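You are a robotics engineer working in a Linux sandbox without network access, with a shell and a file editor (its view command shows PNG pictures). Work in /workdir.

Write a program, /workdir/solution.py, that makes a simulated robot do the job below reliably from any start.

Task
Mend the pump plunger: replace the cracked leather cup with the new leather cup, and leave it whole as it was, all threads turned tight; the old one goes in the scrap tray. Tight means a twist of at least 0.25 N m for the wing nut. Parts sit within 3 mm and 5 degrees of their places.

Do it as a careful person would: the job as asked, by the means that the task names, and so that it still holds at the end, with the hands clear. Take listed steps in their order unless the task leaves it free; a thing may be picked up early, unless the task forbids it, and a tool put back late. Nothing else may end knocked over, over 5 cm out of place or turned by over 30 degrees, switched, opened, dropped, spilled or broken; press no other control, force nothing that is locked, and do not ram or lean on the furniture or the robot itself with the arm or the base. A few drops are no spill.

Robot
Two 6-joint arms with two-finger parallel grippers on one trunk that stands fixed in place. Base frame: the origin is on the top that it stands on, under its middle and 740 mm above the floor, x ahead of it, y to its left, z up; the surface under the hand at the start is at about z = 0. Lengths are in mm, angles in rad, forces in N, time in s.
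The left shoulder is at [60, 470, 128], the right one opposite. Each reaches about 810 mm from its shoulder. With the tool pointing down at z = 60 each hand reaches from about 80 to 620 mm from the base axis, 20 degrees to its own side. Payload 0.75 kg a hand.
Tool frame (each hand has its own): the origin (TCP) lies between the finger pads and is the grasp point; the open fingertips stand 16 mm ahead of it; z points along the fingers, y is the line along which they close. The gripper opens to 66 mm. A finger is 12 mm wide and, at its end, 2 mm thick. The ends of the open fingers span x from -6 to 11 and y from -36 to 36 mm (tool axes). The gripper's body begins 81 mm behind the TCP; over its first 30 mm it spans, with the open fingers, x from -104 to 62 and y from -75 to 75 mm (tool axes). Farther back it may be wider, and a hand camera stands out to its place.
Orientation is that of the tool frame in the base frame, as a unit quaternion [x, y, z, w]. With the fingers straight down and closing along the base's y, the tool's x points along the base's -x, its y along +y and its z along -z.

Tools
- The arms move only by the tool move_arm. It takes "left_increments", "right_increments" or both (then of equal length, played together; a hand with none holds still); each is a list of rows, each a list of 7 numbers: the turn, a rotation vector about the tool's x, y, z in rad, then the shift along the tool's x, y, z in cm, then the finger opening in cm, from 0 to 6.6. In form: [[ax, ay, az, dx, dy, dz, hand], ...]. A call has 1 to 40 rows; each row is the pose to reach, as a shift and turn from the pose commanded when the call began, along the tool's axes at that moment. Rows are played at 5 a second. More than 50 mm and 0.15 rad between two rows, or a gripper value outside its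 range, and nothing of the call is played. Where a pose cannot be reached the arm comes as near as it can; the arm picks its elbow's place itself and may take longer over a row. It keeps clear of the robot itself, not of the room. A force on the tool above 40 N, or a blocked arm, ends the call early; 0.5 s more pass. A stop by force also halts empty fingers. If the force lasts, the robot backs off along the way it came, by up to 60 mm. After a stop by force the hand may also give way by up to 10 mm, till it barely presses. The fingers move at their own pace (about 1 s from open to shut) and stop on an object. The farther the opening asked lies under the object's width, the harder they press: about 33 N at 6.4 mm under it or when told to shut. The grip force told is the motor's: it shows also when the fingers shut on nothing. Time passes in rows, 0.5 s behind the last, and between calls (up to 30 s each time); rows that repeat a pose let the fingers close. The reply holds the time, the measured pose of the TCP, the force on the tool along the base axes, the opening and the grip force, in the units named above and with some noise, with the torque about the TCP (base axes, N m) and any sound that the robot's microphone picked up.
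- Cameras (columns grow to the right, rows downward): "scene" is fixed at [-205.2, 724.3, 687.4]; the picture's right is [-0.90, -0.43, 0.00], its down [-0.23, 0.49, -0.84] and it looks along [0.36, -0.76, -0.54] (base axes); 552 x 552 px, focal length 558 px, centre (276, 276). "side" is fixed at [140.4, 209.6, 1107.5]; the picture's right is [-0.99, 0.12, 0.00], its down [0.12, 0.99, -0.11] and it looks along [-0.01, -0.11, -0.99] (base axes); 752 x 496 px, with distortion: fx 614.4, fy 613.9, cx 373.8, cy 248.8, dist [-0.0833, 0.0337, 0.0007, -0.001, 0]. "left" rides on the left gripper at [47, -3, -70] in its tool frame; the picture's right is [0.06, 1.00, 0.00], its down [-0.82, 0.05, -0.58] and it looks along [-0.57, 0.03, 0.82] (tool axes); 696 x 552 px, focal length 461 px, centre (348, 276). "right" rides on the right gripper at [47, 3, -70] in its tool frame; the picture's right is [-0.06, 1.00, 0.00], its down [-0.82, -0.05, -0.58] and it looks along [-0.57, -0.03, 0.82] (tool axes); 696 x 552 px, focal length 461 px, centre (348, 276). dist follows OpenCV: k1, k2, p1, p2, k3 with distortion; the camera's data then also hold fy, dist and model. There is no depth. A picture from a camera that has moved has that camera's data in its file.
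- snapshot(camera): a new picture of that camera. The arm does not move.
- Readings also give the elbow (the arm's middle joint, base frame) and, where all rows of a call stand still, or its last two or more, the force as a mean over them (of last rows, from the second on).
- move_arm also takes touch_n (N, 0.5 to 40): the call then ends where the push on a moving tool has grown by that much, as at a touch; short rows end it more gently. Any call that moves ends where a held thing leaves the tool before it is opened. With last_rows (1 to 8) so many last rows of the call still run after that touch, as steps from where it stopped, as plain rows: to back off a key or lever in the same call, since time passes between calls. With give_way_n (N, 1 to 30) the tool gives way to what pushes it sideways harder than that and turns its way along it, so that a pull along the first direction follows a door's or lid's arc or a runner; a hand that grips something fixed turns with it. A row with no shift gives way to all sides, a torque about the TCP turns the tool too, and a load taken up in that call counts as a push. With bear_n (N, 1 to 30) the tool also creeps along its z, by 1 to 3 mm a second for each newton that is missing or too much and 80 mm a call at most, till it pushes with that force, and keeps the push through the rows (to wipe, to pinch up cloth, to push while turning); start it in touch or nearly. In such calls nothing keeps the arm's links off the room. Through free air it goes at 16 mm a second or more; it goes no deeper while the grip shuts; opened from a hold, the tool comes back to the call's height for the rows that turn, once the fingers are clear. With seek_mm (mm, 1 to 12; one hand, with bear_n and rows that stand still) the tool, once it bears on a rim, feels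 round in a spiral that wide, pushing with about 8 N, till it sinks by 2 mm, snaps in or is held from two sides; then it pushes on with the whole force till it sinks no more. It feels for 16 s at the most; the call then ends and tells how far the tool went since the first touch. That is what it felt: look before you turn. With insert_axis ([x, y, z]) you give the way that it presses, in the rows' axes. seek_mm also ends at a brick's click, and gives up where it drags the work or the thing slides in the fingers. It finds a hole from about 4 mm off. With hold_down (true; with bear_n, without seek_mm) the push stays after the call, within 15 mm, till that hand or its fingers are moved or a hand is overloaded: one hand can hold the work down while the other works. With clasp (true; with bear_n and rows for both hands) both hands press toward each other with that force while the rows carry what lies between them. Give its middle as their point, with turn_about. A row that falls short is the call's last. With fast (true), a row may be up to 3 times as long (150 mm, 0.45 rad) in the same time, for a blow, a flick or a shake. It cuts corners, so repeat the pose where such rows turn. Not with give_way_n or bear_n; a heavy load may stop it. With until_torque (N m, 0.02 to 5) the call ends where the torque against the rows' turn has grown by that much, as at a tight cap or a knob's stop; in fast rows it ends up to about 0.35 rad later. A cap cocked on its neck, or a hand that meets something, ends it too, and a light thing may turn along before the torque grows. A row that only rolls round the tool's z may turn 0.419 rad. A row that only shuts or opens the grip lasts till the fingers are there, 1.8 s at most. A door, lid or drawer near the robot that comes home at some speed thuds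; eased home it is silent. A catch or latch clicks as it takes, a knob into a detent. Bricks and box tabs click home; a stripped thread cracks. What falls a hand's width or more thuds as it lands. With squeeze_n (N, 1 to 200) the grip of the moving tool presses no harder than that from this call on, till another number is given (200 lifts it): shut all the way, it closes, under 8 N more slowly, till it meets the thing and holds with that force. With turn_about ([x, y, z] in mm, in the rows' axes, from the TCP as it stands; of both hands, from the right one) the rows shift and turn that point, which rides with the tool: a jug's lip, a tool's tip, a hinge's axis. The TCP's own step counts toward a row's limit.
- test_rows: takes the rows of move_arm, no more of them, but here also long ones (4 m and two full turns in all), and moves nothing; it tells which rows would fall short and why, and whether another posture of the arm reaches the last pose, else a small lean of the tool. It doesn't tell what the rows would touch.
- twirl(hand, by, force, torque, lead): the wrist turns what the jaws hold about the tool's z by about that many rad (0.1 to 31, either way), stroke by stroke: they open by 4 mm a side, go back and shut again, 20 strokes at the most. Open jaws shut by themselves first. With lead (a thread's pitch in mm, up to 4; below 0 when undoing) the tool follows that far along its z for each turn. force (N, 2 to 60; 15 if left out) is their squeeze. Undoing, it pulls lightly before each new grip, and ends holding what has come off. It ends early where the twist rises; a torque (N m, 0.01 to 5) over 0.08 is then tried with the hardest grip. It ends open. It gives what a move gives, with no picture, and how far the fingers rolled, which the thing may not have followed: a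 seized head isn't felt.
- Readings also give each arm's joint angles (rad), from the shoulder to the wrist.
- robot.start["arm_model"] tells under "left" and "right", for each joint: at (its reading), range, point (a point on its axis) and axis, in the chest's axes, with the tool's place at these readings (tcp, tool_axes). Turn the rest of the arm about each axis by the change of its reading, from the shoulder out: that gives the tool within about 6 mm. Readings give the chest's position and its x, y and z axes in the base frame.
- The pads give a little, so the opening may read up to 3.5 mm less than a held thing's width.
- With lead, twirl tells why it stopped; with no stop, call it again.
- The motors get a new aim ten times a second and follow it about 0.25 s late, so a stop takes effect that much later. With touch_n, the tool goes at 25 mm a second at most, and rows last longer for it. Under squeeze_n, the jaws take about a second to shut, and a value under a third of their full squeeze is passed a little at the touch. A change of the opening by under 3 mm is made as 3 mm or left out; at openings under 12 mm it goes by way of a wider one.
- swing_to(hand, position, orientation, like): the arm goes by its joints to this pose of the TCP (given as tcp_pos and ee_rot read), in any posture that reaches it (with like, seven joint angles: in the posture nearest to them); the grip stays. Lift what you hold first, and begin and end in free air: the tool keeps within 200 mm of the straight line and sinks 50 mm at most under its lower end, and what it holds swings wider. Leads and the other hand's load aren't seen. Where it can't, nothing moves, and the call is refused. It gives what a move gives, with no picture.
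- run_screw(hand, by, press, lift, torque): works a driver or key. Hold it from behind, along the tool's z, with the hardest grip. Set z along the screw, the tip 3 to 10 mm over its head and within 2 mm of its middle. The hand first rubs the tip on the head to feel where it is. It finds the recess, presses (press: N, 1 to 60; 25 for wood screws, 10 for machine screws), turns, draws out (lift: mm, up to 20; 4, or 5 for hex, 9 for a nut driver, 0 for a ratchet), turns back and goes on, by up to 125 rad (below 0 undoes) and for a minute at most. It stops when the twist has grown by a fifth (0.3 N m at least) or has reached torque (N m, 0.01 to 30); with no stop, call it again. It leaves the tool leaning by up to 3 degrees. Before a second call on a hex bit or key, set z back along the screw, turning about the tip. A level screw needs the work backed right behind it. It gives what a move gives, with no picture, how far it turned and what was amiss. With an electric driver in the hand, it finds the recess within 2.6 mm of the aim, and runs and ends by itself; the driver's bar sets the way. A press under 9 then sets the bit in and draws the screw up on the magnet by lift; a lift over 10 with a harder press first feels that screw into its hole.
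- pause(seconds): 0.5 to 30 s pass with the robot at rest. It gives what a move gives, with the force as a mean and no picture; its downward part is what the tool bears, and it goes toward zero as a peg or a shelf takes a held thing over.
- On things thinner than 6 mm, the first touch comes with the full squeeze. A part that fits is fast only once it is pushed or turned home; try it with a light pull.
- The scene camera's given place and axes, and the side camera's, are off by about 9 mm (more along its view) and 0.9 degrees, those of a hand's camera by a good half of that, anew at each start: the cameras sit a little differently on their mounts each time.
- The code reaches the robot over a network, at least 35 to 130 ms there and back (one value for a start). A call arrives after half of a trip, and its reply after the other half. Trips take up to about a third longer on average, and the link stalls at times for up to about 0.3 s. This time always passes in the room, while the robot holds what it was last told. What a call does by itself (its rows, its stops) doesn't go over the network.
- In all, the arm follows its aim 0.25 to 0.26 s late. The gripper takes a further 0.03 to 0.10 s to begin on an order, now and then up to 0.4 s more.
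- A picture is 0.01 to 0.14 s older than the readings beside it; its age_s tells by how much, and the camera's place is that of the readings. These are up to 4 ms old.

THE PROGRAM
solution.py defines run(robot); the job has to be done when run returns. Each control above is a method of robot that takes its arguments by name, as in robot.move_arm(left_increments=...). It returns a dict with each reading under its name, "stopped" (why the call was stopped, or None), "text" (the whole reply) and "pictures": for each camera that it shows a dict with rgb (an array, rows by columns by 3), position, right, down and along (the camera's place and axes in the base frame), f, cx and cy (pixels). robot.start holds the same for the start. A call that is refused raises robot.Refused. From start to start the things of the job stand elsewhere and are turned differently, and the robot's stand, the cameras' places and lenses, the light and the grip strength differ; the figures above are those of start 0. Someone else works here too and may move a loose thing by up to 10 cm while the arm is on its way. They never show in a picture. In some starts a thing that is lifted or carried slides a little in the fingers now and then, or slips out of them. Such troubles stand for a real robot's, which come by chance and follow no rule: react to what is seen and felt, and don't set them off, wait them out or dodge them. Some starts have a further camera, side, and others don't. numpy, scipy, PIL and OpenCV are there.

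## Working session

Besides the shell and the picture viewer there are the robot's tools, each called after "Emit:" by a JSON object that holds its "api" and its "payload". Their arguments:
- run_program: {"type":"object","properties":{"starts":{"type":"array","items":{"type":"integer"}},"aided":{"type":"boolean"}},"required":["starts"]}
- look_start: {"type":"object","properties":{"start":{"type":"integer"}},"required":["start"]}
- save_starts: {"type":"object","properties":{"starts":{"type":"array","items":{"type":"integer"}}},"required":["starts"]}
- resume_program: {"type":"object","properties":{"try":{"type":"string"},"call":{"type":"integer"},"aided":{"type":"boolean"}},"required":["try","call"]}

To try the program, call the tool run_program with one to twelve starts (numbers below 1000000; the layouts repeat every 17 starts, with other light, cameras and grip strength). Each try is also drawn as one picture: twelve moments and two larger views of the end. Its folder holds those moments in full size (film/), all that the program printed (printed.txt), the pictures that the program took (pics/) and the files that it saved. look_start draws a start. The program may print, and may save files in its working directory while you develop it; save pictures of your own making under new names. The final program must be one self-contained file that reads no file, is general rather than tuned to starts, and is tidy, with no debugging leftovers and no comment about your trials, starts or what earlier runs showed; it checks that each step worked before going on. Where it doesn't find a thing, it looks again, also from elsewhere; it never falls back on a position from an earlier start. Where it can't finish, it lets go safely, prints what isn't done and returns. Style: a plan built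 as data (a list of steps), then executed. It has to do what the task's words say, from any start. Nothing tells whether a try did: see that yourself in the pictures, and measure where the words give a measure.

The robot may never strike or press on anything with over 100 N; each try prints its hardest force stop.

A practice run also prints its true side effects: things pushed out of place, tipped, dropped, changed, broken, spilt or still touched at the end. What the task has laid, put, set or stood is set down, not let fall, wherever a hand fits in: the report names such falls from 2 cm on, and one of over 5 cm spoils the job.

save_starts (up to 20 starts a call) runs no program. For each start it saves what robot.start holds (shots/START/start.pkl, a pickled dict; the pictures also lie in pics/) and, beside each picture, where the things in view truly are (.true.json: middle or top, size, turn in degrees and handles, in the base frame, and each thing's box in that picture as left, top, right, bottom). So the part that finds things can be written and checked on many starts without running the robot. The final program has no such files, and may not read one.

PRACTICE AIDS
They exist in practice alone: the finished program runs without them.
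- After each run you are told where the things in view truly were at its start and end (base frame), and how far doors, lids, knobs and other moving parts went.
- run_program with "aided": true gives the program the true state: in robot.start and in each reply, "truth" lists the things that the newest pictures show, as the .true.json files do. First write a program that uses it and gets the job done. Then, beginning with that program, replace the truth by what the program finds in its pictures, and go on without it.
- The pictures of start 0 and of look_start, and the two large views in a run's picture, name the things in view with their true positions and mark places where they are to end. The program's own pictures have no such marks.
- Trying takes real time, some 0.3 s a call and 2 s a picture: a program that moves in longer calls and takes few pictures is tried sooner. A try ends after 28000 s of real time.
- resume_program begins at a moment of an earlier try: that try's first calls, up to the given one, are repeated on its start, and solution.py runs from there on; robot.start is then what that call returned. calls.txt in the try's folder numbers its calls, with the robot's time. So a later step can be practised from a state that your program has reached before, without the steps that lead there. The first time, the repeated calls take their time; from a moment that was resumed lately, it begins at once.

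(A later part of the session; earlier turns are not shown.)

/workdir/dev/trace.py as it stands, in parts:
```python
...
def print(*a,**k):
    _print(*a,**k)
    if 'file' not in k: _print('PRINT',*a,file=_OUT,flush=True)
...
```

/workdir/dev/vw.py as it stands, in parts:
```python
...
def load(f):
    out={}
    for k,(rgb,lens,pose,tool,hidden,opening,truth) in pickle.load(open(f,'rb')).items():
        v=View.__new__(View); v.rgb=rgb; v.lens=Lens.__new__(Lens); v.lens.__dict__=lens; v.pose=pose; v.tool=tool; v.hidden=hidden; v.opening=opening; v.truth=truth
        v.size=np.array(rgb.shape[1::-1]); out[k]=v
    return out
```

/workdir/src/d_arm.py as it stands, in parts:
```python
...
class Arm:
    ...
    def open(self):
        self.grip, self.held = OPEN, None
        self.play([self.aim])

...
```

```bash
cd /workdir && cat dev/mk.sh dev/trace.py dev/drop.py dev/off.py dev/pm.py dev/lg.sh dev/sub.py; ls dev; ls runs/024_start2 runs/024_start2/* | head -60
```

```text
#!/bin/bash
cd /workdir; cat src/*.py dev/devlog.py "$@" > solution.py; python3 -c "import ast;ast.parse(open('solution.py').read())"
_TN={NUT:'wing nut',COLLAR:'spacer collar',PLATE:'follower plate',OLD_CUP:'cracked leather cup',NEW_CUP:'new leather cup',TRAY:'scrap tray'}
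_J=[None]; _VIEWS={}
def _f(x):
    if isinstance(x,Fit): return 'Fit(%s yaw %.0f tilt %.1f sh %.2f)'%(x.p.round(1),x.yaw/DEG,np.arccos(np.clip(x.R[2,2],-1,1))/DEG,x.share)
    if isinstance(x,Pose): return 'Pose(%s yaw %.0f lean %.2f)'%(x.p.round(1),x.yaw/DEG,x.lean)
    if isinstance(x,Arm): return x.side[0].upper()
    if isinstance(x,View): return 'view'
    if isinstance(x,(list,tuple)): return '['+', '.join(map(_f,x[:4]))+']'
    if isinstance(x,float): return '%.2f'%x
    return str(x)
def _st(a):
    j=_J[0]; p=a.position
    near=j.vise is not None and apart(p,j.vise.p)<40
    return '%s%s roll %.2f F%s Mz %.2f op %.1f'%('rod+' if near else '',(p-j.vise.p if near else p).round(1),a.roll(a.yaw,p),a.force.round(),a.moment[2],a.opening)
def _truth(name):
    t=_J[0].robot.truth.get(_TN.get(name))
    return '' if not t else ' TRUE %s z%s yaw %s tilt %s'%(t['centre'][:2],t['foot_top_z'][0],t['yaw'],t['tilt'])
def _wrap(cls,name,after=None):
    f=getattr(cls,name)
    def g(self,*a,**k):
        n0=self.robot.n if hasattr(self,'robot') else _J[0].robot.n
        try: r=f(self,*a,**k)
        except Trouble as e:
            log('#%d-%d'%(n0,_J[0].robot.n),name,_f(a)[:80],'TROUBLE',e); raise
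        arm=self if isinstance(self,Arm) else next((x for x in a if isinstance(x,Arm)),None)
        log('#%d-%d'%(n0,_J[0].robot.n),name,_f(a)[:80],'->',_f(r),_st(arm) if arm and cls is not Space else '',after(self,a,r) if after else '')
        return r
    setattr(cls,name,g)
for _n in 'face reach_down grip thread_holds regrip put_on_stud shows_on_rod reach_for_hub recover park'.split(): _wrap(Job,_n)
_wrap(Job,'spot',lambda s,a,r:_truth(a[0]))
_wrap(Job,'sight_nut',lambda s,a,r:_truth(NUT))
_wrap(Job,'lift',lambda s,a,r:_f(a[0].hold))
_wrap(Job,'set_down'); _wrap(Job,'able'); _wrap(Job,'scan')
_hover=Job.hover
def _hover2(self,arm,ranked,h):
    r=_hover(self,arm,ranked,h); k=next(i for i,x in enumerate(ranked) if x[0] is r); log('#%d'%arm.robot.n,'hover',_f(r),'rank',k,'gap %.0f'%ranked[k][1]); return r
Job.hover=_hover2
_wrap(Arm,'spin')
_wrap(Arm,'sight_hold',lambda s,a,r:_f(s.hold)+_truth(s.held))
_wrap(Space,'parking')
_cal=Arm.calibrate
def _cal2(self,vise,settled):
    before=self.position; r=_cal(self,vise,settled)
    lens,q,e=self.sightings[-1]; g=e.gaps(lens,self.camera_pose(q,self.errors),e.points@r.R.T+r.p)
    log('#%d'%self.robot.n,'  cal',self.side,'n',len(self.sightings),'pts %d/%d med %.2f'%(len(g),e.sought,np.median(abs(g))),'moved',self.position-before,'' if settled else _f(r),self.errors[:6]/DEG)
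    return r
Arm.calibrate=_cal2
_route=Space.route
def _route2(self,arm,goal):
    w=_route(self,arm,goal)
    if w is None: log('#%d'%arm.robot.n,'  route NONE',arm.side,_f(goal)); return w
    g=self.clearances(arm,arm.poses(w,25)).min(1)
    log('#%d'%arm.robot.n,'  route',arm.side,'via',w[1][1].round(),'to',goal.p.round(),'roll %.2f lean %.2f'%(arm.roll(goal.yaw,goal.p),goal.lean),'gaps %.0f..%.0f..%.0f'%(g[0],g.min(),g[-1]),'stretch %.2f'%arm.stretch(goal.p))
    return w
Space.route=_route2
_perform=perform
def perform(job,step,attempts):
    _J[0]=job; log('=== #%d'%job.robot.n,step[0],'t=%s'%max(a.reply['clock'] for a in job.arms)); return _perform(job,step,attempts)
_print=print
def print(*a,**k):
    _print(*a,**k)
    if 'file' not in k: _print('PRINT',*a,file=_OUT,flush=True)
_run=run
def run(robot):
    robot=Spy(robot)
    try: _run(robot)
    except Exception:
        import traceback; log(traceback.format_exc()); raise
    finally: robot.save()
# practice only: let go of a carried part at a random row
DROP_P={NUT:0.8,COLLAR:0.6,PLATE:0.5,OLD_CUP:0.5,NEW_CUP:0.5}; DROP_MAX=4
_play=Arm.play; _rng=[None]; _drops=[0]; _armed={}
_lift=Job.lift
def _lift2(self,arm,name,place):
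    if _rng[0] is None: _rng[0]=np.random.default_rng(int(abs(sum(self.robot.start['left_tcp_pos'])*1000+self.robot.start['right_tcp_pos'][0]*77777))+SEED)
    r=_lift(self,arm,name,place)
    _armed[arm]=_drops[0]<DROP_MAX and _rng[0].random()<DROP_P[name]
    return r
Job.lift=_lift2
def _play2(self,aims,**o):
    if self.held and _armed.get(self) and len(aims)>8 and not o:
        _armed[self]=False; _drops[0]+=1
        k=int(_rng[0].integers(2,len(aims)-3)); aims=aims[:k+2]
        R0,p0=self.chain(self.aim)[:2]; poses=[self.chain(q)[:2] for q in aims]; self.aim=np.array(aims[-1])
        rows=[[float(v) for v in (*turn_of(R0.T@R),*(R0.T@(p-p0)/10),0.0 if i<k-1 else min(6.6,self.width/10+0.8))] for i,(R,p) in enumerate(poses)]
        reply=self.robot.move_arm(**{self.side+'_increments':rows}); self.read(reply)
        if reply['stopped']: self.aim=self.q.copy()
        log('#%d'%self.robot.n,'DROP',self.held,'row',k,'at',poses[k][1].round(),'rod+',(poses[k][1]-_J[0].vise.p).round())
        self.lost,self.held=self.held,None
        raise Trouble('the %s left the fingers'%self.lost)
    return _play(self,aims,**o)
Arm.play=_play2
SEED=0
"""Replay a run offline with its own solution.py; gives namespace and the calibrated views by call number."""
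import sys, os, pickle, numpy as np, cv2
class End(BaseException): pass
def replay(run, upto=10**6, src=None):
    d='/workdir/runs/%s/'%run; os.makedirs('/tmp/off',exist_ok=True); os.chdir('/tmp/off')
    ns={'__name__':'sol'}; exec(compile(open(src or d+'solution.py').read(),'sol','exec'),ns)
    ns['REPLAY']=(d+'rec.pkl',upto)
    class R:
        start=None
        class Refused(Exception): pass
        def __getattr__(s,n): raise End()
    views={}; arms={}; look=ns['Arm'].look
    def spy(self,*a,**k):
        v=look(self,*a,**k); views[self.robot.n]=v; v.arm=self; v.truth=dict(self.robot.truth); arms[self.side]=self; return v
    ns['Arm'].look=spy; ns['Spy'].save=lambda s:None
    try: ns['run'](R())
    except End: pass
    except Exception as e: print('ended by',repr(e))
    os.chdir('/workdir')
    return ns,views,arms
def draw(v,curves,box,s=3):
    im=cv2.resize(np.ascontiguousarray(v.rgb[box[1]:box[3],box[0]:box[2],::-1]),None,fx=s,fy=s,interpolation=cv2.INTER_CUBIC)
    for c,col in curves:
        for px in (c if c.shape[1]==2 else v.project(c)):
            cv2.circle(im,tuple(np.round((px-box[:2]+.5)*s-.5).astype(int).tolist()),1,col,-1)
    return im
def tile(ims,cols,out='/workdir/v/m.png'):
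    h=max(i.shape[0] for i in ims);w=max(i.shape[1] for i in ims)
    W=np.zeros((h*-(-len(ims)//cols),w*cols,3),np.uint8)
    for j,im in enumerate(ims): W[h*(j//cols):h*(j//cols)+im.shape[0],w*(j%cols):w*(j%cols)+im.shape[1]]=im
    cv2.imwrite(out,W)
"""pm.py run cols scale [crop=l,t,r,b] calls... -> v/m.png (pictures of a run by call number)"""
import sys, pickle, cv2, numpy as np
run,cols,scale=sys.argv[1],int(sys.argv[2]),float(sys.argv[3]); a=sys.argv[4:]; crop=None
if a and a[0].startswith('crop='): crop=tuple(map(int,a[0][5:].split(',')));a=a[1:]
rec=pickle.load(open('/workdir/runs/%s/rec.pkl'%run,'rb'))
snaps=[i for i,r in enumerate(rec) if r[0]=='snapshot']
if not a: print(snaps); sys.exit()
want=[]
for s in a:
    if '-' in s: lo,hi=map(int,s.split('-')); want+=[i for i in snaps if lo<=i<=hi]
    else: want.append(int(s))
ims=[]
for i in want:
    for k,p in rec[i][2]['pictures'].items():
        im=cv2.imdecode(p['rgb'],1)[...,::-1]
        if crop: im=im[crop[1]:crop[3],crop[0]:crop[2]]
        im=cv2.resize(np.ascontiguousarray(im),None,fx=scale,fy=scale,interpolation=cv2.INTER_AREA if scale<1 else cv2.INTER_CUBIC)
        cv2.putText(im,'%d %s'%(i,k),(3,14),0,.5,(0,255,255),1); ims.append(im)
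h=max(i.shape[0] for i in ims);w=max(i.shape[1] for i in ims)
W=np.zeros((h*-(-len(ims)//cols),w*cols,3),np.uint8)
for j,im in enumerate(ims): W[h*(j//cols):h*(j//cols)+im.shape[0],w*(j%cols):w*(j%cols)+im.shape[1]]=im
cv2.imwrite('/workdir/v/m.png',W)
#!/bin/bash
# lg.sh run [pattern-to-keep]
grep -v " spin \| regrip \| grip \| park \|  route\|  cal\| able \| face \| parking \| reach_for_hub\| recover " /workdir/runs/$1/out.txt | cut -c1-${2:-200}
def sub(f,a,b):
    f='/workdir/src/'+f; s=open(f).read(); assert s.count(a)==1,(f,a,s.count(a)); open(f,'w').write(s.replace(a,b))
def between(f,a,b,new):
    f='/workdir/src/'+f; s=open(f).read(); i=s.index(a); j=s.index(b,i); open(f,'w').write(s[:i]+new+s[j:])
ba.py
base.py
base2.py
devlog.py
drop.py
e1.py
e2.py
e3.py
e4.py
e5.py
e6.py
e7.py
e8.py
fing.py
fit1.pkl
fit1.py
fit2.pkl
fit2.py
fit3.py
ft.py
ft2.py
kin.py
lay.py
lg.sh
mk.sh
mont.py
off.py
only_survey.py
pm.py
rp.py
stop_odd.py
sub.py
trace.py
trk.py
vw.py
x1.py
zoom.py
runs/024_start2/calls.txt
runs/024_start2/film.png
runs/024_start2/out.txt
runs/024_start2/printed.txt
runs/024_start2/rec.pkl
runs/024_start2/solution.py

runs/024_start2:
calls.txt
film
film.png
out.txt
pics
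printed.txt
rec.pkl
solution.py

runs/024_start2/film:
00_0s.png
01_28s.png
02_63s.png
03_87s.png
04_112s.png
05_159s.png
06_204s.png
07_285s.png
08_355s.png
09_439s.png
10_621s.png
11_680s.png

runs/024_start2/pics:
000_left.json
000_left.png
000_right.json
000_right.png
000_scene.json
000_scene.png
000_side.json
000_side.png
003_left.json
003_left.png
005_left.json
005_left.png
008_left.json
008_left.png
009_scene.json
009_scene.png
010_side.json
010_side.png
012_left.json
012_left.png
015_left.json
015_left.png
017_left.json
017_left.png
103_left.json
103_left.png
109_left.json
109_left.png
```

```bash
cd /workdir && grep -n "" runs/024_start2/out.txt | sed -n '270,400p' | cut -c1-220
```

```text
270:#275-276 put_on_stud [L, 1.57, 3.50] TROUBLE the wing nut left the fingers
271:PRINT Trying to start the wing nut on its thread: the wing nut left the fingers.
272:#276-277 recover [] -> None  
273:#277-277 able [[156.98  95.37 185.  ]] -> [L]  
274:#277-277 park [R] -> None [ 227.9 -299.6  329.4] roll -0.00 F[4. 4. 3.] Mz 0.00 op 66.1 
275:#277   route left via [149. 234. 325.] to [140. 240. 325.] roll 2.50 lean 0.00 gaps 54..49..49 stretch 0.77
276:#279   route left via [139. 241. 328.] to [140. 240. 325.] roll 1.25 lean 0.00 gaps 46..46..49 stretch 0.77
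277:#281   route left via [140. 240. 325.] to [140. 240. 325.] roll 0.00 lean 0.00 gaps 49..49..49 stretch 0.77
278:#283   route left via [213. 273. 325.] to [140. 240. 325.] roll -1.25 lean 0.00 gaps 48..48..49 stretch 0.77
279:#285   route left via [141. 239. 325.] to [140. 240. 325.] roll -2.50 lean 0.00 gaps 51..49..49 stretch 0.77
280:#277-287 scan [[158.98 228.96   0.  ]] -> [view, view, view, view]  
281:#287-287 spot [wing nut, [view, view, view, view], [158.98 228.96   0.  ], 250] -> Fit([155.3 222.7  -0.1] yaw 148 tilt 0.0 sh 0.70)   TRUE [158.0, 228.0] z0.0 yaw 149.0 tilt 0
282:#287-287 able [[155.27 222.74  18.5 ]] -> [L]  
283:#287-287 park [R] -> None [ 227.9 -299.6  329.4] roll -0.00 F[4. 4. 3.] Mz 0.00 op 66.1 
284:#287-287 able [[155.27 222.74  18.5 ]] -> [L]  
285:#287-287 park [R] -> None [ 227.9 -299.6  329.4] roll -0.00 F[4. 4. 3.] Mz 0.00 op 66.1 
286:#287   route left via [147. 231. 326.] to [155. 223.  62.] roll 1.04 lean 0.00 gaps 48..15..15 stretch 0.49
287:#288 hover Pose([155.3 222.7  18.4] yaw 170 lean 0.00) rank 0 gap 15
288:#289-289 spot [wing nut, [view], [155.27 222.74  -0.11], 120] -> Fit([156.1 223.4   0.8] yaw 148 tilt 0.0 sh 0.93)   TRUE [158.0, 228.0] z0.0 yaw 149.0 tilt 0
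289:#289-293 reach_down [L, Pose([156.1 223.4  19.3] yaw 171 lean 0.00)] -> None [156.1 223.6  18. ] roll 1.04 F[ 0. -0.  3.] Mz 0.03 op 65.5 
290:#293-294 grip [L, wing nut, None] -> None [155.5 224.   17.1] roll 1.04 F[ 2. -2.  6.] Mz 0.01 op 21.2 
291:#295 move_arm t=479.9 stopped in row 7 (left hand): the held thing left the tool; the commanded pose is now the measured one
292:#294-295 lift [L, wing nut, Fit([156.1 223.4   0.8] yaw 148 tilt 0.0 sh 0.93)] TROUBLE the wing nut left the fingers
293:PRINT Trying to start the wing nut on its thread: the wing nut left the fingers.
294:#295-296 recover [] -> None  
295:#296-296 able [[156.98  95.37 185.  ]] -> [L]  
296:#296-296 park [R] -> None [ 227.9 -299.6  329.4] roll -0.00 F[4. 4. 3.] Mz 0.00 op 66.1 
297:#296   route left via [148. 232. 325.] to [140. 240. 325.] roll 2.50 lean 0.00 gaps 16..16..49 stretch 0.77
298:#298   route left via [140. 241. 325.] to [140. 240. 325.] roll 1.25 lean 0.00 gaps 48..48..49 stretch 0.77
299:#300   route left via [140. 238. 325.] to [140. 240. 325.] roll 0.00 lean 0.00 gaps 52..49..49 stretch 0.77
300:#302   route left via [139. 241. 326.] to [140. 240. 325.] roll -1.25 lean 0.00 gaps 47..47..49 stretch 0.77
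301:#304   route left via [140. 239. 325.] to [140. 240. 325.] roll -2.50 lean 0.00 gaps 50..49..49 stretch 0.77
302:#296-306 scan [[156.77 223.79   0.  ]] -> [view, view, view, view]  
303:#306-306 spot [wing nut, [view, view, view, view], [156.77 223.79   0.  ], 250] -> Fit([172.4 241.   13.6] yaw 132 tilt 100.4 sh 0.61)   TRUE [184.0, 257.0] z-8.0 yaw 130.0 tilt 125
304:#306-306 able [[172.43 240.97  18.5 ]] -> [L]  
305:#306-306 park [R] -> None [ 227.9 -299.6  329.4] roll -0.00 F[4. 4. 3.] Mz 0.00 op 66.1 
306:#306-306 able [[172.43 240.97  18.5 ]] -> [L]  
307:#306-306 park [R] -> None [ 227.9 -299.6  329.4] roll -0.00 F[4. 4. 3.] Mz 0.00 op 66.1 
308:#306   route left via [165. 249. 325.] to [190. 258.  62.] roll 1.79 lean -0.55 gaps 48..23..23 stretch 0.47
309:#308 hover Pose([190.3 258.3  13.8] yaw -136 lean -0.55) rank 0 gap 67
310:#309-309 spot [wing nut, [view], [172.43 240.97  13.57], 120] -> Fit([175.6 245.3  16.4] yaw 130 tilt 123.6 sh 0.73)   TRUE [184.0, 257.0] z-8.0 yaw 130.0 tilt 125
311:#318 move_arm t=521.3 stopped in row 1 (left hand): the force on the tool passed its limit at 54 N (the readings are from after the stop); the commanded pose is now the measured one
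312:#309-318 reach_down [L, Pose([194.1 260.4  12.4] yaw -141 lean -0.55)] TROUBLE the left arm met something (stopped in row 1 (left hand): the force on the tool passed its limit at 54 N (the readings are from after the
313:PRINT Trying to start the wing nut on its thread: the left arm met something (stopped in row 1 (left hand): the force on the tool passed its limit at 54 N (the readings are from after the stop); the commanded pose is
314:#318-319 recover [] -> None  
315:#319-319 able [[156.98  95.37 185.  ]] -> [L]  
316:#319-319 able [[175.63 245.3   18.5 ]] -> [L]  
317:#319-319 park [R] -> None [ 227.9 -299.6  329.4] roll -0.00 F[4. 4. 3.] Mz 0.00 op 66.1 
318:#319-319 able [[175.63 245.3   18.5 ]] -> [L]  
319:#319-319 park [R] -> None [ 227.9 -299.6  329.4] roll -0.00 F[4. 4. 3.] Mz 0.00 op 66.1 
320:#319   route left via [194. 261.  62.] to [194. 260.  62.] roll 1.69 lean -0.55 gaps 23..23..23 stretch 0.47
321:#320 hover Pose([194.1 260.4  12.4] yaw -141 lean -0.55) rank 0 gap 71
322:#321-321 spot [wing nut, [view], [175.63 245.3   16.37], 120] -> None   TRUE [184.0, 257.0] z-8.0 yaw 130.0 tilt 125
323:#321-321 park [R] -> None [ 227.9 -299.6  329.4] roll -0.00 F[4. 4. 3.] Mz 0.00 op 66.1 
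324:#321   route left via [196. 176. 325.] to [140. 240. 325.] roll 2.50 lean 0.00 gaps 73..49..49 stretch 0.77
325:#323   route left via [140. 240. 325.] to [140. 240. 325.] roll 1.25 lean 0.00 gaps 49..49..49 stretch 0.77
326:#325   route left via [140. 241. 325.] to [140. 240. 325.] roll 0.00 lean 0.00 gaps 48..48..49 stretch 0.77
327:#327   route left via [214. 271. 325.] to [140. 240. 325.] roll -1.25 lean 0.00 gaps 51..49..49 stretch 0.77
328:#329   route left via [140. 240. 325.] to [140. 240. 325.] roll -2.50 lean 0.00 gaps 49..49..49 stretch 0.77
329:#321-331 scan [[156.77 223.79   0.  ]] -> [view, view, view, view]  
330:#331-331 spot [wing nut, [view, view, view, view], [156.77 223.79   0.  ], 250] -> Fit([224.  124.1  -0.1] yaw 87 tilt 0.0 sh 0.51)   TRUE [184.0, 257.0] z-8.0 yaw 130.0 tilt 125
331:#331-331 able [[223.96 124.1   18.5 ]] -> [L]  
332:#331-331 park [R] -> None [ 227.9 -299.6  329.4] roll -0.00 F[4. 4. 3.] Mz 0.00 op 66.1 
333:#331   route left via [183. 186. 327.] to [227. 130.  62.] roll -0.91 lean 0.50 gaps 48..-2..-2 stretch 0.66
334:#332 hover Pose([227.1 130.5  20.4] yaw 64 lean 0.50) rank 0 gap -9
335:#333-333 spot [wing nut, [view], [223.96 124.1   -0.1 ], 120] -> None   TRUE [184.0, 257.0] z-8.0 yaw 130.0 tilt 125
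336:#333-333 park [R] -> None [ 227.9 -299.6  329.4] roll -0.00 F[4. 4. 3.] Mz 0.00 op 66.1 
337:#333   route left via [185. 186. 325.] to [140. 240. 325.] roll -2.50 lean 0.00 gaps -0..-0..49 stretch 0.77
338:#335   route left via [139. 240. 325.] to [140. 240. 325.] roll -1.25 lean 0.00 gaps 47..47..49 stretch 0.77
339:#337   route left via [140. 240. 325.] to [140. 240. 325.] roll 0.00 lean 0.00 gaps 49..49..49 stretch 0.77
340:#339   route left via [139. 240. 326.] to [140. 240. 325.] roll 1.25 lean 0.00 gaps 48..48..49 stretch 0.77
341:#341   route left via [140. 240. 325.] to [140. 240. 325.] roll 2.50 lean 0.00 gaps 49..49..49 stretch 0.77
342:#333-343 scan [[156.77 223.79   0.  ]] -> [view, view, view, view]  
343:#343-343 spot [wing nut, [view, view, view, view], [156.77 223.79   0.  ], 250] -> None   TRUE [184.0, 257.0] z-8.0 yaw 130.0 tilt 125
344:#343-343 spot [wing nut, [view, view, view, view], [200.   0.   0.], 750] -> Fit([-110.1 -419.9    0.2] yaw 168 tilt 0.0 sh 0.67)   TRUE [184.0, 257.0] z-8.0 yaw 130.0 tilt 125
345:#343-343 able [[-110.12 -419.9    18.5 ]] -> [R]  
346:PRINT Trying to start the wing nut on its thread: the wing nut now lies better for the other arm.
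347:#343-343 recover [] -> None  
348:#343-343 able [[156.98  95.37 185.  ]] -> [L]  
349:#343-343 able [[-110.12 -419.9    18.5 ]] -> [R]  
350:#343   route left via [185. 271. 325.] to [230. 300. 325.] roll 0.00 lean 0.00 gaps 48..45..56 stretch 0.77
351:#343-344 park [L] -> None [229.4 300.4 324.9] roll 0.00 F[-2.  2. -3.] Mz 0.04 op 66.1 
352:#344-344 able [[-110.12 -419.9    18.5 ]] -> [R]  
353:#344-344 park [L] -> None [229.4 300.4 324.9] roll 0.00 F[-2.  2. -3.] Mz 0.04 op 66.1 
354:#344   route NONE right Pose([-114.  -417.2   62. ] yaw 326 lean -0.50)
355:#344   route NONE right Pose([-116.  -415.9   62. ] yaw 146 lean 0.50)
356:#344   route right via [   2. -198.  329.] to [-113. -418.   62.] roll 2.83 lean 0.25 gaps 55..-8..-8 stretch 0.37
357:#346 move_arm t=592.0 right hand out of reach, approached as far as the arm can: row 13 (row 13: the arm would meet the robot's body; short by 22.0 mm and 0.0 rad)
358:PRINT Trying to start the wing nut on its thread: the right arm fell short of its aim.
359:#346-347 recover [] -> None  
360:#347-347 able [[156.98  95.37 185.  ]] -> [L]  
361:#347   route right via [   3. -200.  325.] to [ 230. -300.  325.] roll 0.00 lean 0.00 gaps 1..1..56 stretch 0.77
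362:#347-349 park [R] -> None [ 228.8 -299.8  323.3] roll -0.00 F[-2. -2. -4.] Mz 0.05 op 66.1 
363:#349   route left via [185. 270. 325.] to [140. 240. 325.] roll 2.50 lean 0.00 gaps 56..46..49 stretch 0.77
364:#351   route left via [140. 240. 325.] to [140. 240. 325.] roll 1.25 lean 0.00 gaps 49..49..49 stretch 0.77
365:#353   route left via [140. 240. 325.] to [140. 240. 325.] roll 0.00 lean 0.00 gaps 48..48..49 stretch 0.77
366:#355   route left via [140. 239. 325.] to [140. 240. 325.] roll -1.25 lean 0.00 gaps 50..49..49 stretch 0.77
367:#357   route left via [140. 240. 325.] to [140. 240. 325.] roll -2.50 lean 0.00 gaps 49..49..49 stretch 0.77
368:#347-359 scan [[156.77 223.79   0.  ]] -> [view, view, view, view]  
369:#359-359 spot [wing nut, [view, view, view, view], [156.77 223.79   0.  ], 250] -> Fit([173.7 245.9  13.7] yaw 128 tilt 118.5 sh 0.60)   TRUE [184.0, 257.0] z-8.0 yaw 130.0 tilt 125
370:#359-359 able [[173.71 245.95  18.5 ]] -> [L]  
371:#359-359 park [R] -> None [ 228.8 -299.8  323.3] roll -0.00 F[-2. -2. -4.] Mz 0.05 op 66.1 
372:#359-359 able [[173.71 245.95  18.5 ]] -> [L]  
373:#359-359 park [R] -> None [ 228.8 -299.8  323.3] roll -0.00 F[-2. -2. -4.] Mz 0.05 op 66.1 
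374:#359   route left via [167. 249. 325.] to [193. 260.  62.] roll 1.62 lean -0.55 gaps 51..23..23 stretch 0.47
375:#360 move_arm t=630.8 left hand out of reach, approached as far as the arm can: row 22 (row 22: joint 5 at its end (1 is at the shoulder); short by 2.0 mm and 0.07 rad)
376:#361 hover Pose([193.3 259.6   9.9] yaw -145 lean -0.55) rank 0 gap 68
377:#362-362 spot [wing nut, [view], [173.71 245.95  13.66], 120] -> None   TRUE [184.0, 257.0] z-8.0 yaw 130.0 tilt 125
378:#362-362 park [R] -> None [ 228.8 -299.8  323.3] roll -0.00 F[-2. -2. -4.] Mz 0.05 op 66.1 
379:#362   route left via [160. 242. 325.] to [140. 240. 325.] roll 2.50 lean 0.00 gaps 99..46..49 stretch 0.77
380:#363 move_arm t=634.0 left hand out of reach, approached as far as the arm can: row 5 (row 5: joint 5 at its end (1 is at the shoulder); short by 12.0 mm and 0.07 rad)
381:#362-363 scan [[156.77 223.79   0.  ]] TROUBLE the left arm fell short of its aim
382:PRINT Trying to start the wing nut on its thread: the left arm fell short of its aim.
383:#363-364 recover [] -> None  
384:#364-364 able [[156.98  95.37 185.  ]] -> [L]  
385:#364-364 park [R] -> None [ 228.8 -299.8  323.3] roll -0.00 F[-2. -2. -4.] Mz 0.05 op 66.1 
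386:#364   route left via [152. 233. 325.] to [140. 240. 325.] roll -2.50 lean 0.00 gaps 99..48..49 stretch 0.77
387:#366   route left via [147. 228. 325.] to [140. 240. 325.] roll -1.25 lean 0.00 gaps 77..49..49 stretch 0.77
388:#368   route left via [144. 235. 325.] to [140. 240. 325.] roll 0.00 lean 0.00 gaps 45..45..49 stretch 0.77
389:#370   route left via [144. 234. 325.] to [140. 240. 325.] roll 1.25 lean 0.00 gaps 58..49..49 stretch 0.77
390:#372   route left via [139. 236. 325.] to [140. 240. 325.] roll 2.50 lean 0.00 gaps 55..48..49 stretch 0.77
391:#364-374 scan [[156.77 223.79   0.  ]] -> [view, view, view, view]  
392:#374-374 spot [wing nut, [view, view, view, view], [156.77 223.79   0.  ], 250] -> Fit([174.4 243.7  13.7] yaw 130 tilt 117.7 sh 0.67)   TRUE [184.0, 257.0] z-8.0 yaw 130.0 tilt 125
393:#374-374 able [[174.36 243.66  18.5 ]] -> [L]  
394:#374-374 park [R] -> None [ 228.8 -299.8  323.3] roll -0.00 F[-2. -2. -4.] Mz 0.05 op 66.1 
395:#374-374 able [[174.36 243.66  18.5 ]] -> [L]  
396:#374-374 park [R] -> None [ 228.8 -299.8  323.3] roll -0.00 F[-2. -2. -4.] Mz 0.05 op 66.1 
397:#374   route left via [210. 177. 312.] to [192. 260.  62.] roll 1.75 lean -0.55 gaps 51..23..23 stretch 0.47
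398:#375 hover Pose([192.3 260.1  10.6] yaw -138 lean -0.55) rank 0 gap 69
399:#376-376 spot [wing nut, [view], [174.36 243.66  13.69], 120] -> Fit([174.5 242.5  12.7] yaw 129 tilt 94.2 sh 0.50)   TRUE [184.0, 257.0] z-8.0 yaw 130.0 tilt 125
400:#376-386 reach_down [L, Pose([193.1 258.2  13.6] yaw -140 lean -0.55)] -> None [193.6 258.5  15. ] roll 1.71 F[-4. 13. 27.] Mz -0.30 op 65.5 
```

```bash
cd /workdir && python3 dev/pm.py 024_start2 2 1.0 308 320 361 375 ; cat dev/devlog.py; sed -n '400,430p' runs/024_start2/out.txt | cut -c1-220
```

```text
# ================= development only
import pickle as _pk, time as _tm, os as _os
np.set_printoptions(precision=2, suppress=True, linewidth=220)
_OUT=open('out.txt','w'); _REC=[]
REPLAY=None
def log(*a): print(*a,file=_OUT,flush=True)
def _fat(r):
    r=dict(r)
    if r.get('pictures'): r['pictures']={k:{**p,'rgb':cv2.imdecode(p['rgb'],1)} for k,p in r['pictures'].items()}
    return r
class Spy:
    def __init__(s,robot):
        s.r=robot; s.start=robot.start; s.Refused=robot.Refused; s.n=0; s.truth={}; s.old=[]
        if REPLAY:
            s.old=_pk.load(open(REPLAY[0],'rb'))[:REPLAY[1]+1]; s.start=_fat(s.old[0][2])
        s.keep(s.start); _REC.append(('start',{},s.slim(s.start)))
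    def keep(s,r):
        for t in r.get('truth') or []: s.truth[t['name']]=t
    def slim(s,r):
        r=dict(r)
        if r.get('pictures'): r['pictures']={k:{**p,'rgb':cv2.imencode('.png',p['rgb'])[1]} for k,p in r['pictures'].items()}
        return r
    def __getattr__(s,name):
        def f(**kw):
            s.n+=1
            if s.n<len(s.old):
                assert s.old[s.n][0]==name,('replay differs',s.n,name,s.old[s.n][0])
                r=_fat(s.old[s.n][2])
            else:
                try: r=getattr(s.r,name)(**kw)
                except s.Refused as e: log('#%d REFUSED'%s.n,name,e); raise
            s.keep(r); _REC.append((name,kw,s.slim(r)))
            extra=[l for l in r['text'].split('\n') if not l.startswith(('left_','right_','chest','clock','left joints','right joints','taken','stops so far'))]
            if extra or r.get('stopped'): log('#%d'%s.n,name,'t=%s'%r.get('clock'),'|'.join(extra)[:300])
            return r
        return f
    def save(s): _pk.dump(_REC,open('rec.pkl','wb'))
#376-386 reach_down [L, Pose([193.1 258.2  13.6] yaw -140 lean -0.55)] -> None [193.6 258.5  15. ] roll 1.71 F[-4. 13. 27.] Mz -0.30 op 65.5 
#387 move_arm t=672.5 stopped in row 1 (left hand): the force on the tool passed its limit at 40 N (the readings are from after the stop); the commanded pose is now the measured one
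#386-387 grip [L, wing nut, [47, 57]] TROUBLE no proper hold on the wing nut
PRINT Trying to start the wing nut on its thread: no proper hold on the wing nut.
=== #387 get the hands free t=672.5
=== #389 set down what is held t=674.7
=== #389 draw the hands back t=674.7
#389   route left via [214. 279. 325.] to [230. 300. 325.] roll 0.00 lean 0.00 gaps 48..48..56 stretch 0.77
#389-390 park [L] -> None [230.4 299.9 322. ] roll -0.01 F[ 3. -5.  4.] Mz -0.05 op 65.5 
#390-390 park [R] -> None [ 228.8 -299.8  323.3] roll -0.00 F[-2. -2. -4.] Mz 0.05 op 66.1 
PRINT Not done: start the wing nut on its thread; run the wing nut down; tighten the wing nut; draw the hands back.Traceback (most recent call last):
  File "/workdir/dev/pm.py", line 19, in <module>
    h=max(i.shape[0] for i in ims);w=max(i.shape[1] for i in ims)
ValueError: max() iterable argument is empty
```

View /workdir/v/m.png

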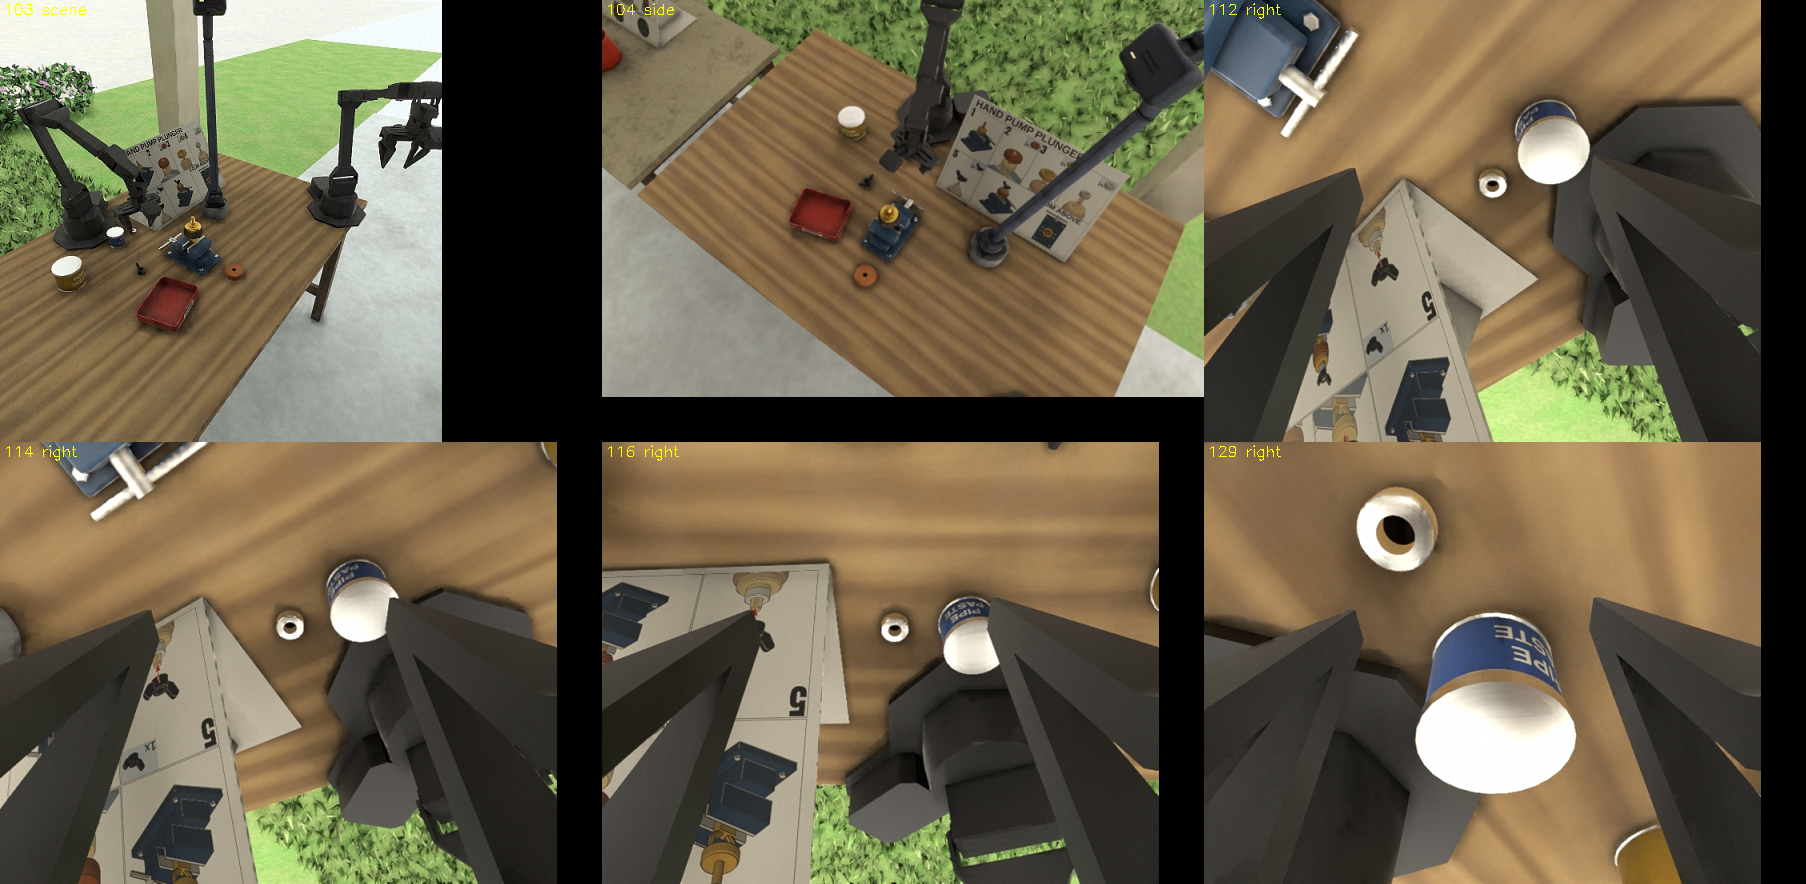

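```bash
cd /workdir && python3 dev/pm.py 024_start2 2 1.0 309 321 362 376
```

```text
(no output)
```

View /workdir/v/m.png

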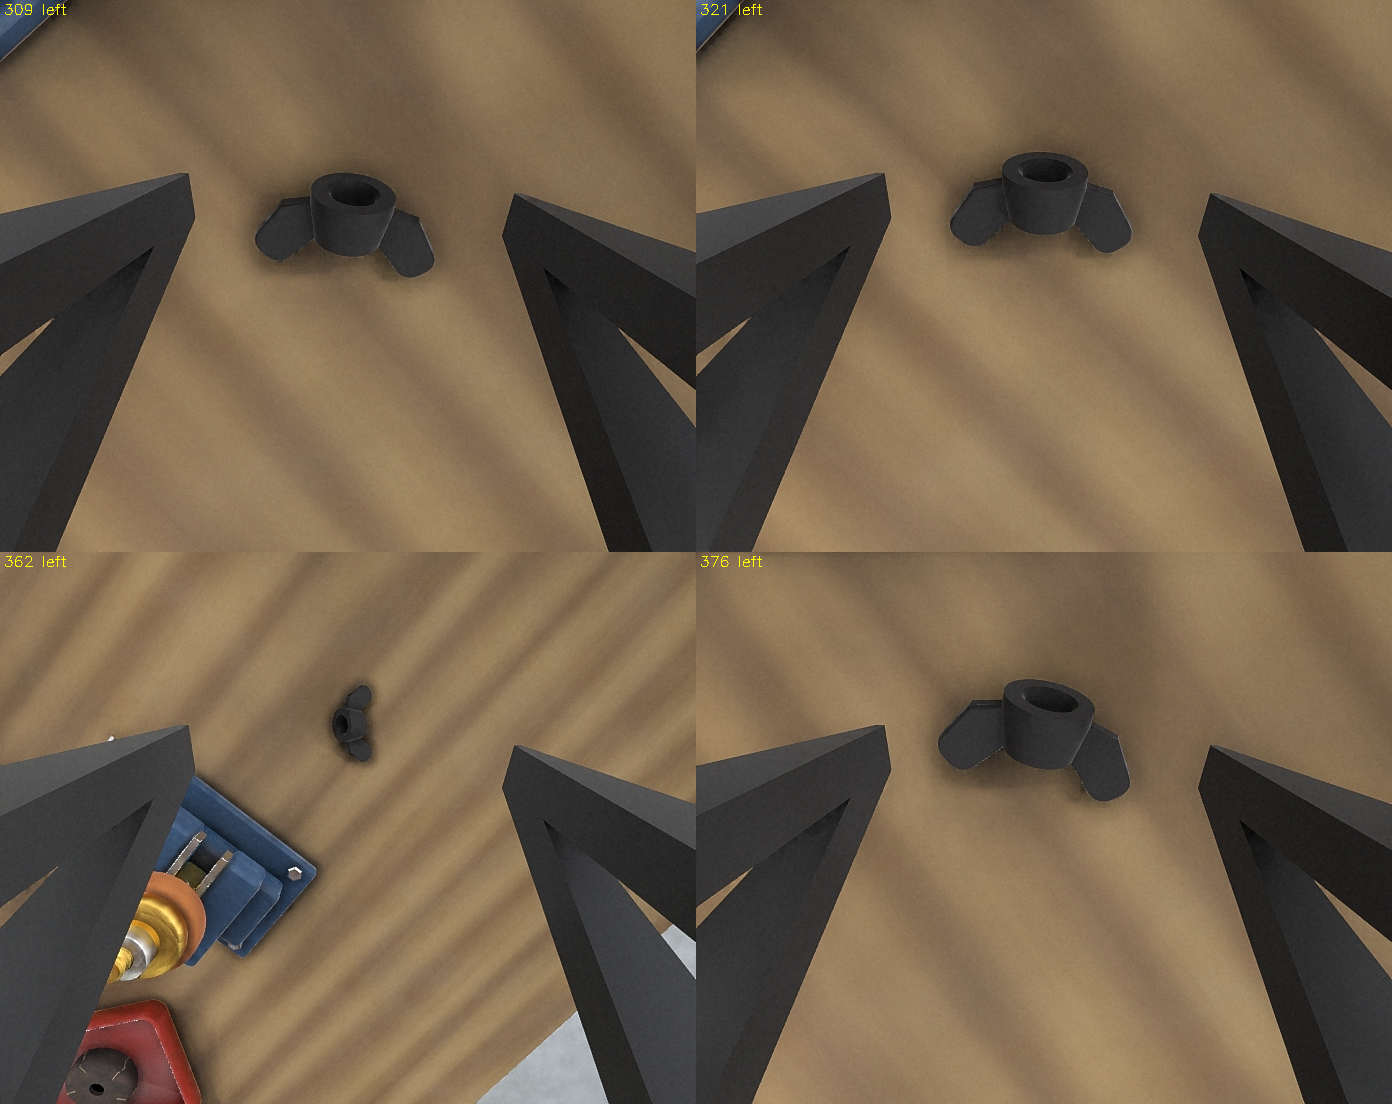

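```bash
cd /workdir && cat runs/024_start2/printed.txt | tail -12 | cut -c1-400; python3 - <<'E'
import pickle,numpy as np
rec=pickle.load(open('runs/024_start2/rec.pkl','rb'))
for i in (359,360,361,363):
    n,kw,r=rec[i]; print(i,n,len(kw.get('left_increments',[])),r['stopped'],r['left_tcp_pos'],r['left_joint angles'],r['clock']); print('   ',r['text'].split('\n')[0][:300])
print(rec[0][2]['arm_model']['left']['range'])
E
grep -h "short by" runs/*/out.txt | cut -c1-220 | head -20
```

```text
Trying to fit the new cup: the left arm fell short of its aim.
Trying to start the wing nut on its thread: the wing nut left the fingers.
Trying to start the wing nut on its thread: the wing nut left the fingers.
Trying to start the wing nut on its thread: the left arm met something (stopped in row 1 (left hand): the force on the tool passed its limit at 54 N (the readings are from after the stop); the commanded pose is now the measured one).
Trying to start the wing nut on its thread: the wing nut now lies better for the other arm.
Trying to start the wing nut on its thread: the right arm fell short of its aim.
Trying to start the wing nut on its thread: the left arm fell short of its aim.
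Trying to start the wing nut on its thread: no proper hold on the wing nut.
Not done: start the wing nut on its thread; run the wing nut down; tighten the wing nut; draw the hands back.
#333 move_arm t=446.0 left hand out of reach, approached as far as the arm can: row 1 (row 1: the arm can't take that pose from this posture; short by 0.0 mm and 0.052 rad)|stops so far: 8, the hardest at 48 N
#418 move_arm t=654.5 left hand out of reach, approached as far as the arm can: row 1 (row 1: the arm can't take that pose from this posture; short by 0.0 mm and 0.052 rad)|stops so far: 16, the hardest at 53 N
#165 move_arm t=288.6 left hand out of reach, approached as far as the arm can: row 16 (row 16: the arm would meet the robot's body; short by 9.0 mm and 0.0 rad)
#167 move_arm t=289.6 left hand out of reach, approached as far as the arm can: row 1 (row 1: the arm would meet the robot's body; short by 23.0 mm and 0.017 rad)
#168 move_arm t=290.4 left hand out of reach, approached as far as the arm can: row 1 (row 1: the arm would meet the robot's body; short by 22.0 mm and 0.017 rad)
#169 move_arm t=291.2 left hand out of reach, approached as far as the arm can: row 1 (row 1: the arm would meet the robot's body; short by 22.0 mm and 0.017 rad)
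#170 move_arm t=292.1 left hand out of reach, approached as far as the arm can: row 1 (row 1: the arm would meet the robot's body; short by 21.0 mm and 0.017 rad)
#171 move_arm t=292.9 left hand out of reach, approached as far as the arm can: row 1 (row 1: the arm would meet the robot's body; short by 20.0 mm and 0.0 rad)
#172 move_arm t=293.7 left hand out of reach, approached as far as the arm can: row 1 (row 1: the arm would meet the robot's body; short by 19.0 mm and 0.0 rad)
#173 move_arm t=294.5 left hand out of reach, approached as far as the arm can: row 1 (row 1: the arm would meet the robot's body; short by 19.0 mm and 0.0 rad)
#191 move_arm t=337.5 left hand out of reach, approached as far as the arm can: row 16 (row 16: joint 5 at its end (1 is at the shoulder); short by 5.0 mm and 0.052 rad)
#195 move_arm t=339.3 left hand out of reach, approached as far as the arm can: row 1 (row 1: joint 5 at its end (1 is at the shoulder); short by 5.0 mm and 0.052 rad)
#199 move_arm t=340.8 left hand out of reach, approached as far as the arm can: row 1 (row 1: joint 5 at its end (1 is at the shoulder); short by 42.0 mm and 0.052 rad)
#201 move_arm t=342.0 left hand out of reach, approached as far as the arm can: row 1 (row 1: joint 5 at its end (1 is at the shoulder); short by 44.0 mm and 0.087 rad)
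#204 move_arm t=344.6 left hand out of reach, approached as far as the arm can: row 3 (row 3: joint 5 at its end (1 is at the shoulder); short by 9.0 mm and 0.07 rad)
#208 move_arm t=346.1 left hand out of reach, approached as far as the arm can: row 1 (row 1: joint 5 at its end (1 is at the shoulder); short by 45.0 mm and 0.087 rad)
#210 move_arm t=347.3 left hand out of reach, approached as far as the arm can: row 2 (row 2: joint 5 at its end (1 is at the shoulder); short by 24.0 mm and 0.087 rad)
#211 move_arm t=348.3 left hand out of reach, approached as far as the arm can: row 2 (row 2: joint 5 at its end (1 is at the shoulder); short by 11.0 mm and 0.035 rad)
#212 move_arm t=350.3 left hand out of reach, approached as far as the arm can: row 7 (row 7: joint 6 at its end (1 is at the shoulder); short by 22.0 mm and 0.14 rad)
#213 move_arm t=351.2 left hand out of reach, approached as far as the arm can: row 1 (row 1: joint 6 at its end (1 is at the shoulder); short by 19.0 mm and 0.14 rad)Traceback (most recent call last):
  File "<stdin>", line 4, in <module>
KeyError: 'left_tcp_pos'
```

```bash
cd /workdir && grep -l "left the tool" runs/*/out.txt | tr '\n' ' '; echo; grep -h -i "side effect\|fell\|fall\|dropp" runs/*/printed.txt | cut -c1-250 | sort | uniq -c | sort -rn | head -20
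```

```text
runs/008_start0/out.txt runs/017_start3/out.txt runs/017_start4/out.txt runs/018_start4/out.txt runs/019_start10/out.txt runs/019_start12/out.txt runs/019_start16/out.txt runs/019_start8/out.txt runs/024_start2/out.txt 
      1 Trying to start the wing nut on its thread: the right arm fell short of its aim.
      1 Trying to start the wing nut on its thread: the left arm fell short of its aim.
      1 Trying to fit the new cup: the left arm fell short of its aim.
```

```bash
cd /workdir && python3 - <<'E'
import pickle,numpy as np
rec=pickle.load(open('runs/024_start2/rec.pkl','rb'))
for i in (358,360,361,363):
    n,kw,r=rec[i]; print(i,n,len(kw.get('left_increments',[])),r['stopped'],r['left_tcp_pos'],r['left_joint angles'],r['clock']); print('   ',r['text'].split('\n')[0][:300])
print(rec[0][2]['arm_model']['left']['range'])
E
grep -n "left the tool" runs/0[012]*/out.txt | cut -c1-140
```

```text
358 move_arm 13 None [147.3, 244.0, 324.9] [1.236, -0.326, 0.0, 1.581, -0.044, 1.902, -2.503] 624.1
    clock: 624.1
360 move_arm 40 None [179.5, 257.7, 324.8] [1.058, -0.119, 0.0, 1.422, 0.0, 2.194, 0.112] 630.8
    clock: 630.8
361 move_arm 3 None [185.3, 249.7, 270.3] [1.052, -0.119, 0.0, 1.607, 0.002, 2.007, 0.108] 632.0
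    clock: 632.0
363 move_arm 32 None [153.9, 248.1, 337.7] [1.279, -0.147, 0.0, 1.403, -0.162, 2.192, -0.358] 634.0
    clock: 634.0
[[-3.05433, 3.05433], [-1.81514, 1.22173], [0.0, 0.0], [0.03491, 3.10669], [-3.05433, 3.05433], [-1.8326, 2.19911], [-3.05433, 3.05433]]
runs/008_start0/out.txt:24:#74 move_arm t=108.6 stopped in row 3 (left hand): the held thing left the tool; the commanded pose is now the me
runs/008_start0/out.txt:34:#102 move_arm t=138.8 stopped in row 3 (left hand): the held thing left the tool; the commanded pose is now the m
runs/008_start0/out.txt:43:#130 move_arm t=168.7 stopped in row 7 (left hand): the held thing left the tool; the commanded pose is now the m
runs/008_start0/out.txt:45:#131 move_arm t=170.6 stopped in row 3 (left hand): the held thing left the tool; the commanded pose is now the m
runs/008_start0/out.txt:54:#159 move_arm t=201.0 stopped in row 8 (left hand): the held thing left the tool; the commanded pose is now the m
runs/017_start3/out.txt:76:#75 move_arm t=135.3 stopped in row 4 (left hand): the held thing left the tool; the commanded pose is now the me
runs/017_start3/out.txt:117:#123 move_arm t=213.4 stopped in row 6 (left hand): the held thing left the tool; the commanded pose is now the 
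runs/017_start3/out.txt:219:#261 move_arm t=424.3 stopped in row 4 (left hand): the held thing left the tool; the commanded pose is now the 
runs/017_start4/out.txt:77:#77 move_arm t=128.3 stopped in row 4 (right hand): the held thing left the tool; the commanded pose is now the m
runs/018_start4/out.txt:208:#236 move_arm t=353.1 heard: thud|stopped in row 7 (right hand): the held thing left the tool; the commanded pos
runs/019_start10/out.txt:272:#308 move_arm t=490.9 stopped in row 1 (right hand): the held thing left the tool; the commanded pose is now th
runs/019_start10/out.txt:273:#307-308 spin [-0.04] -> stopped in row 1 (right hand): the held thing left the tool; the commanded pose is now
runs/019_start12/out.txt:197:#208 move_arm t=350.7 stopped in row 7 (right hand): the held thing left the tool; the commanded pose is now th
runs/019_start16/out.txt:85:#78 move_arm t=133.5 stopped in row 14 (right hand): the held thing left the tool; the commanded pose is now the
runs/019_start8/out.txt:101:#101 move_arm t=187.5 heard: thud|stopped in row 15 (right hand): the held thing left the tool; the commanded po
runs/024_start2/out.txt:269:#276 move_arm t=439.1 stopped in row 5 (left hand): the held thing left the tool; the commanded pose is now the 
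runs/024_start2/out.txt:291:#295 move_arm t=479.9 stopped in row 7 (left hand): the held thing left the tool; the commanded pose is now the 
```

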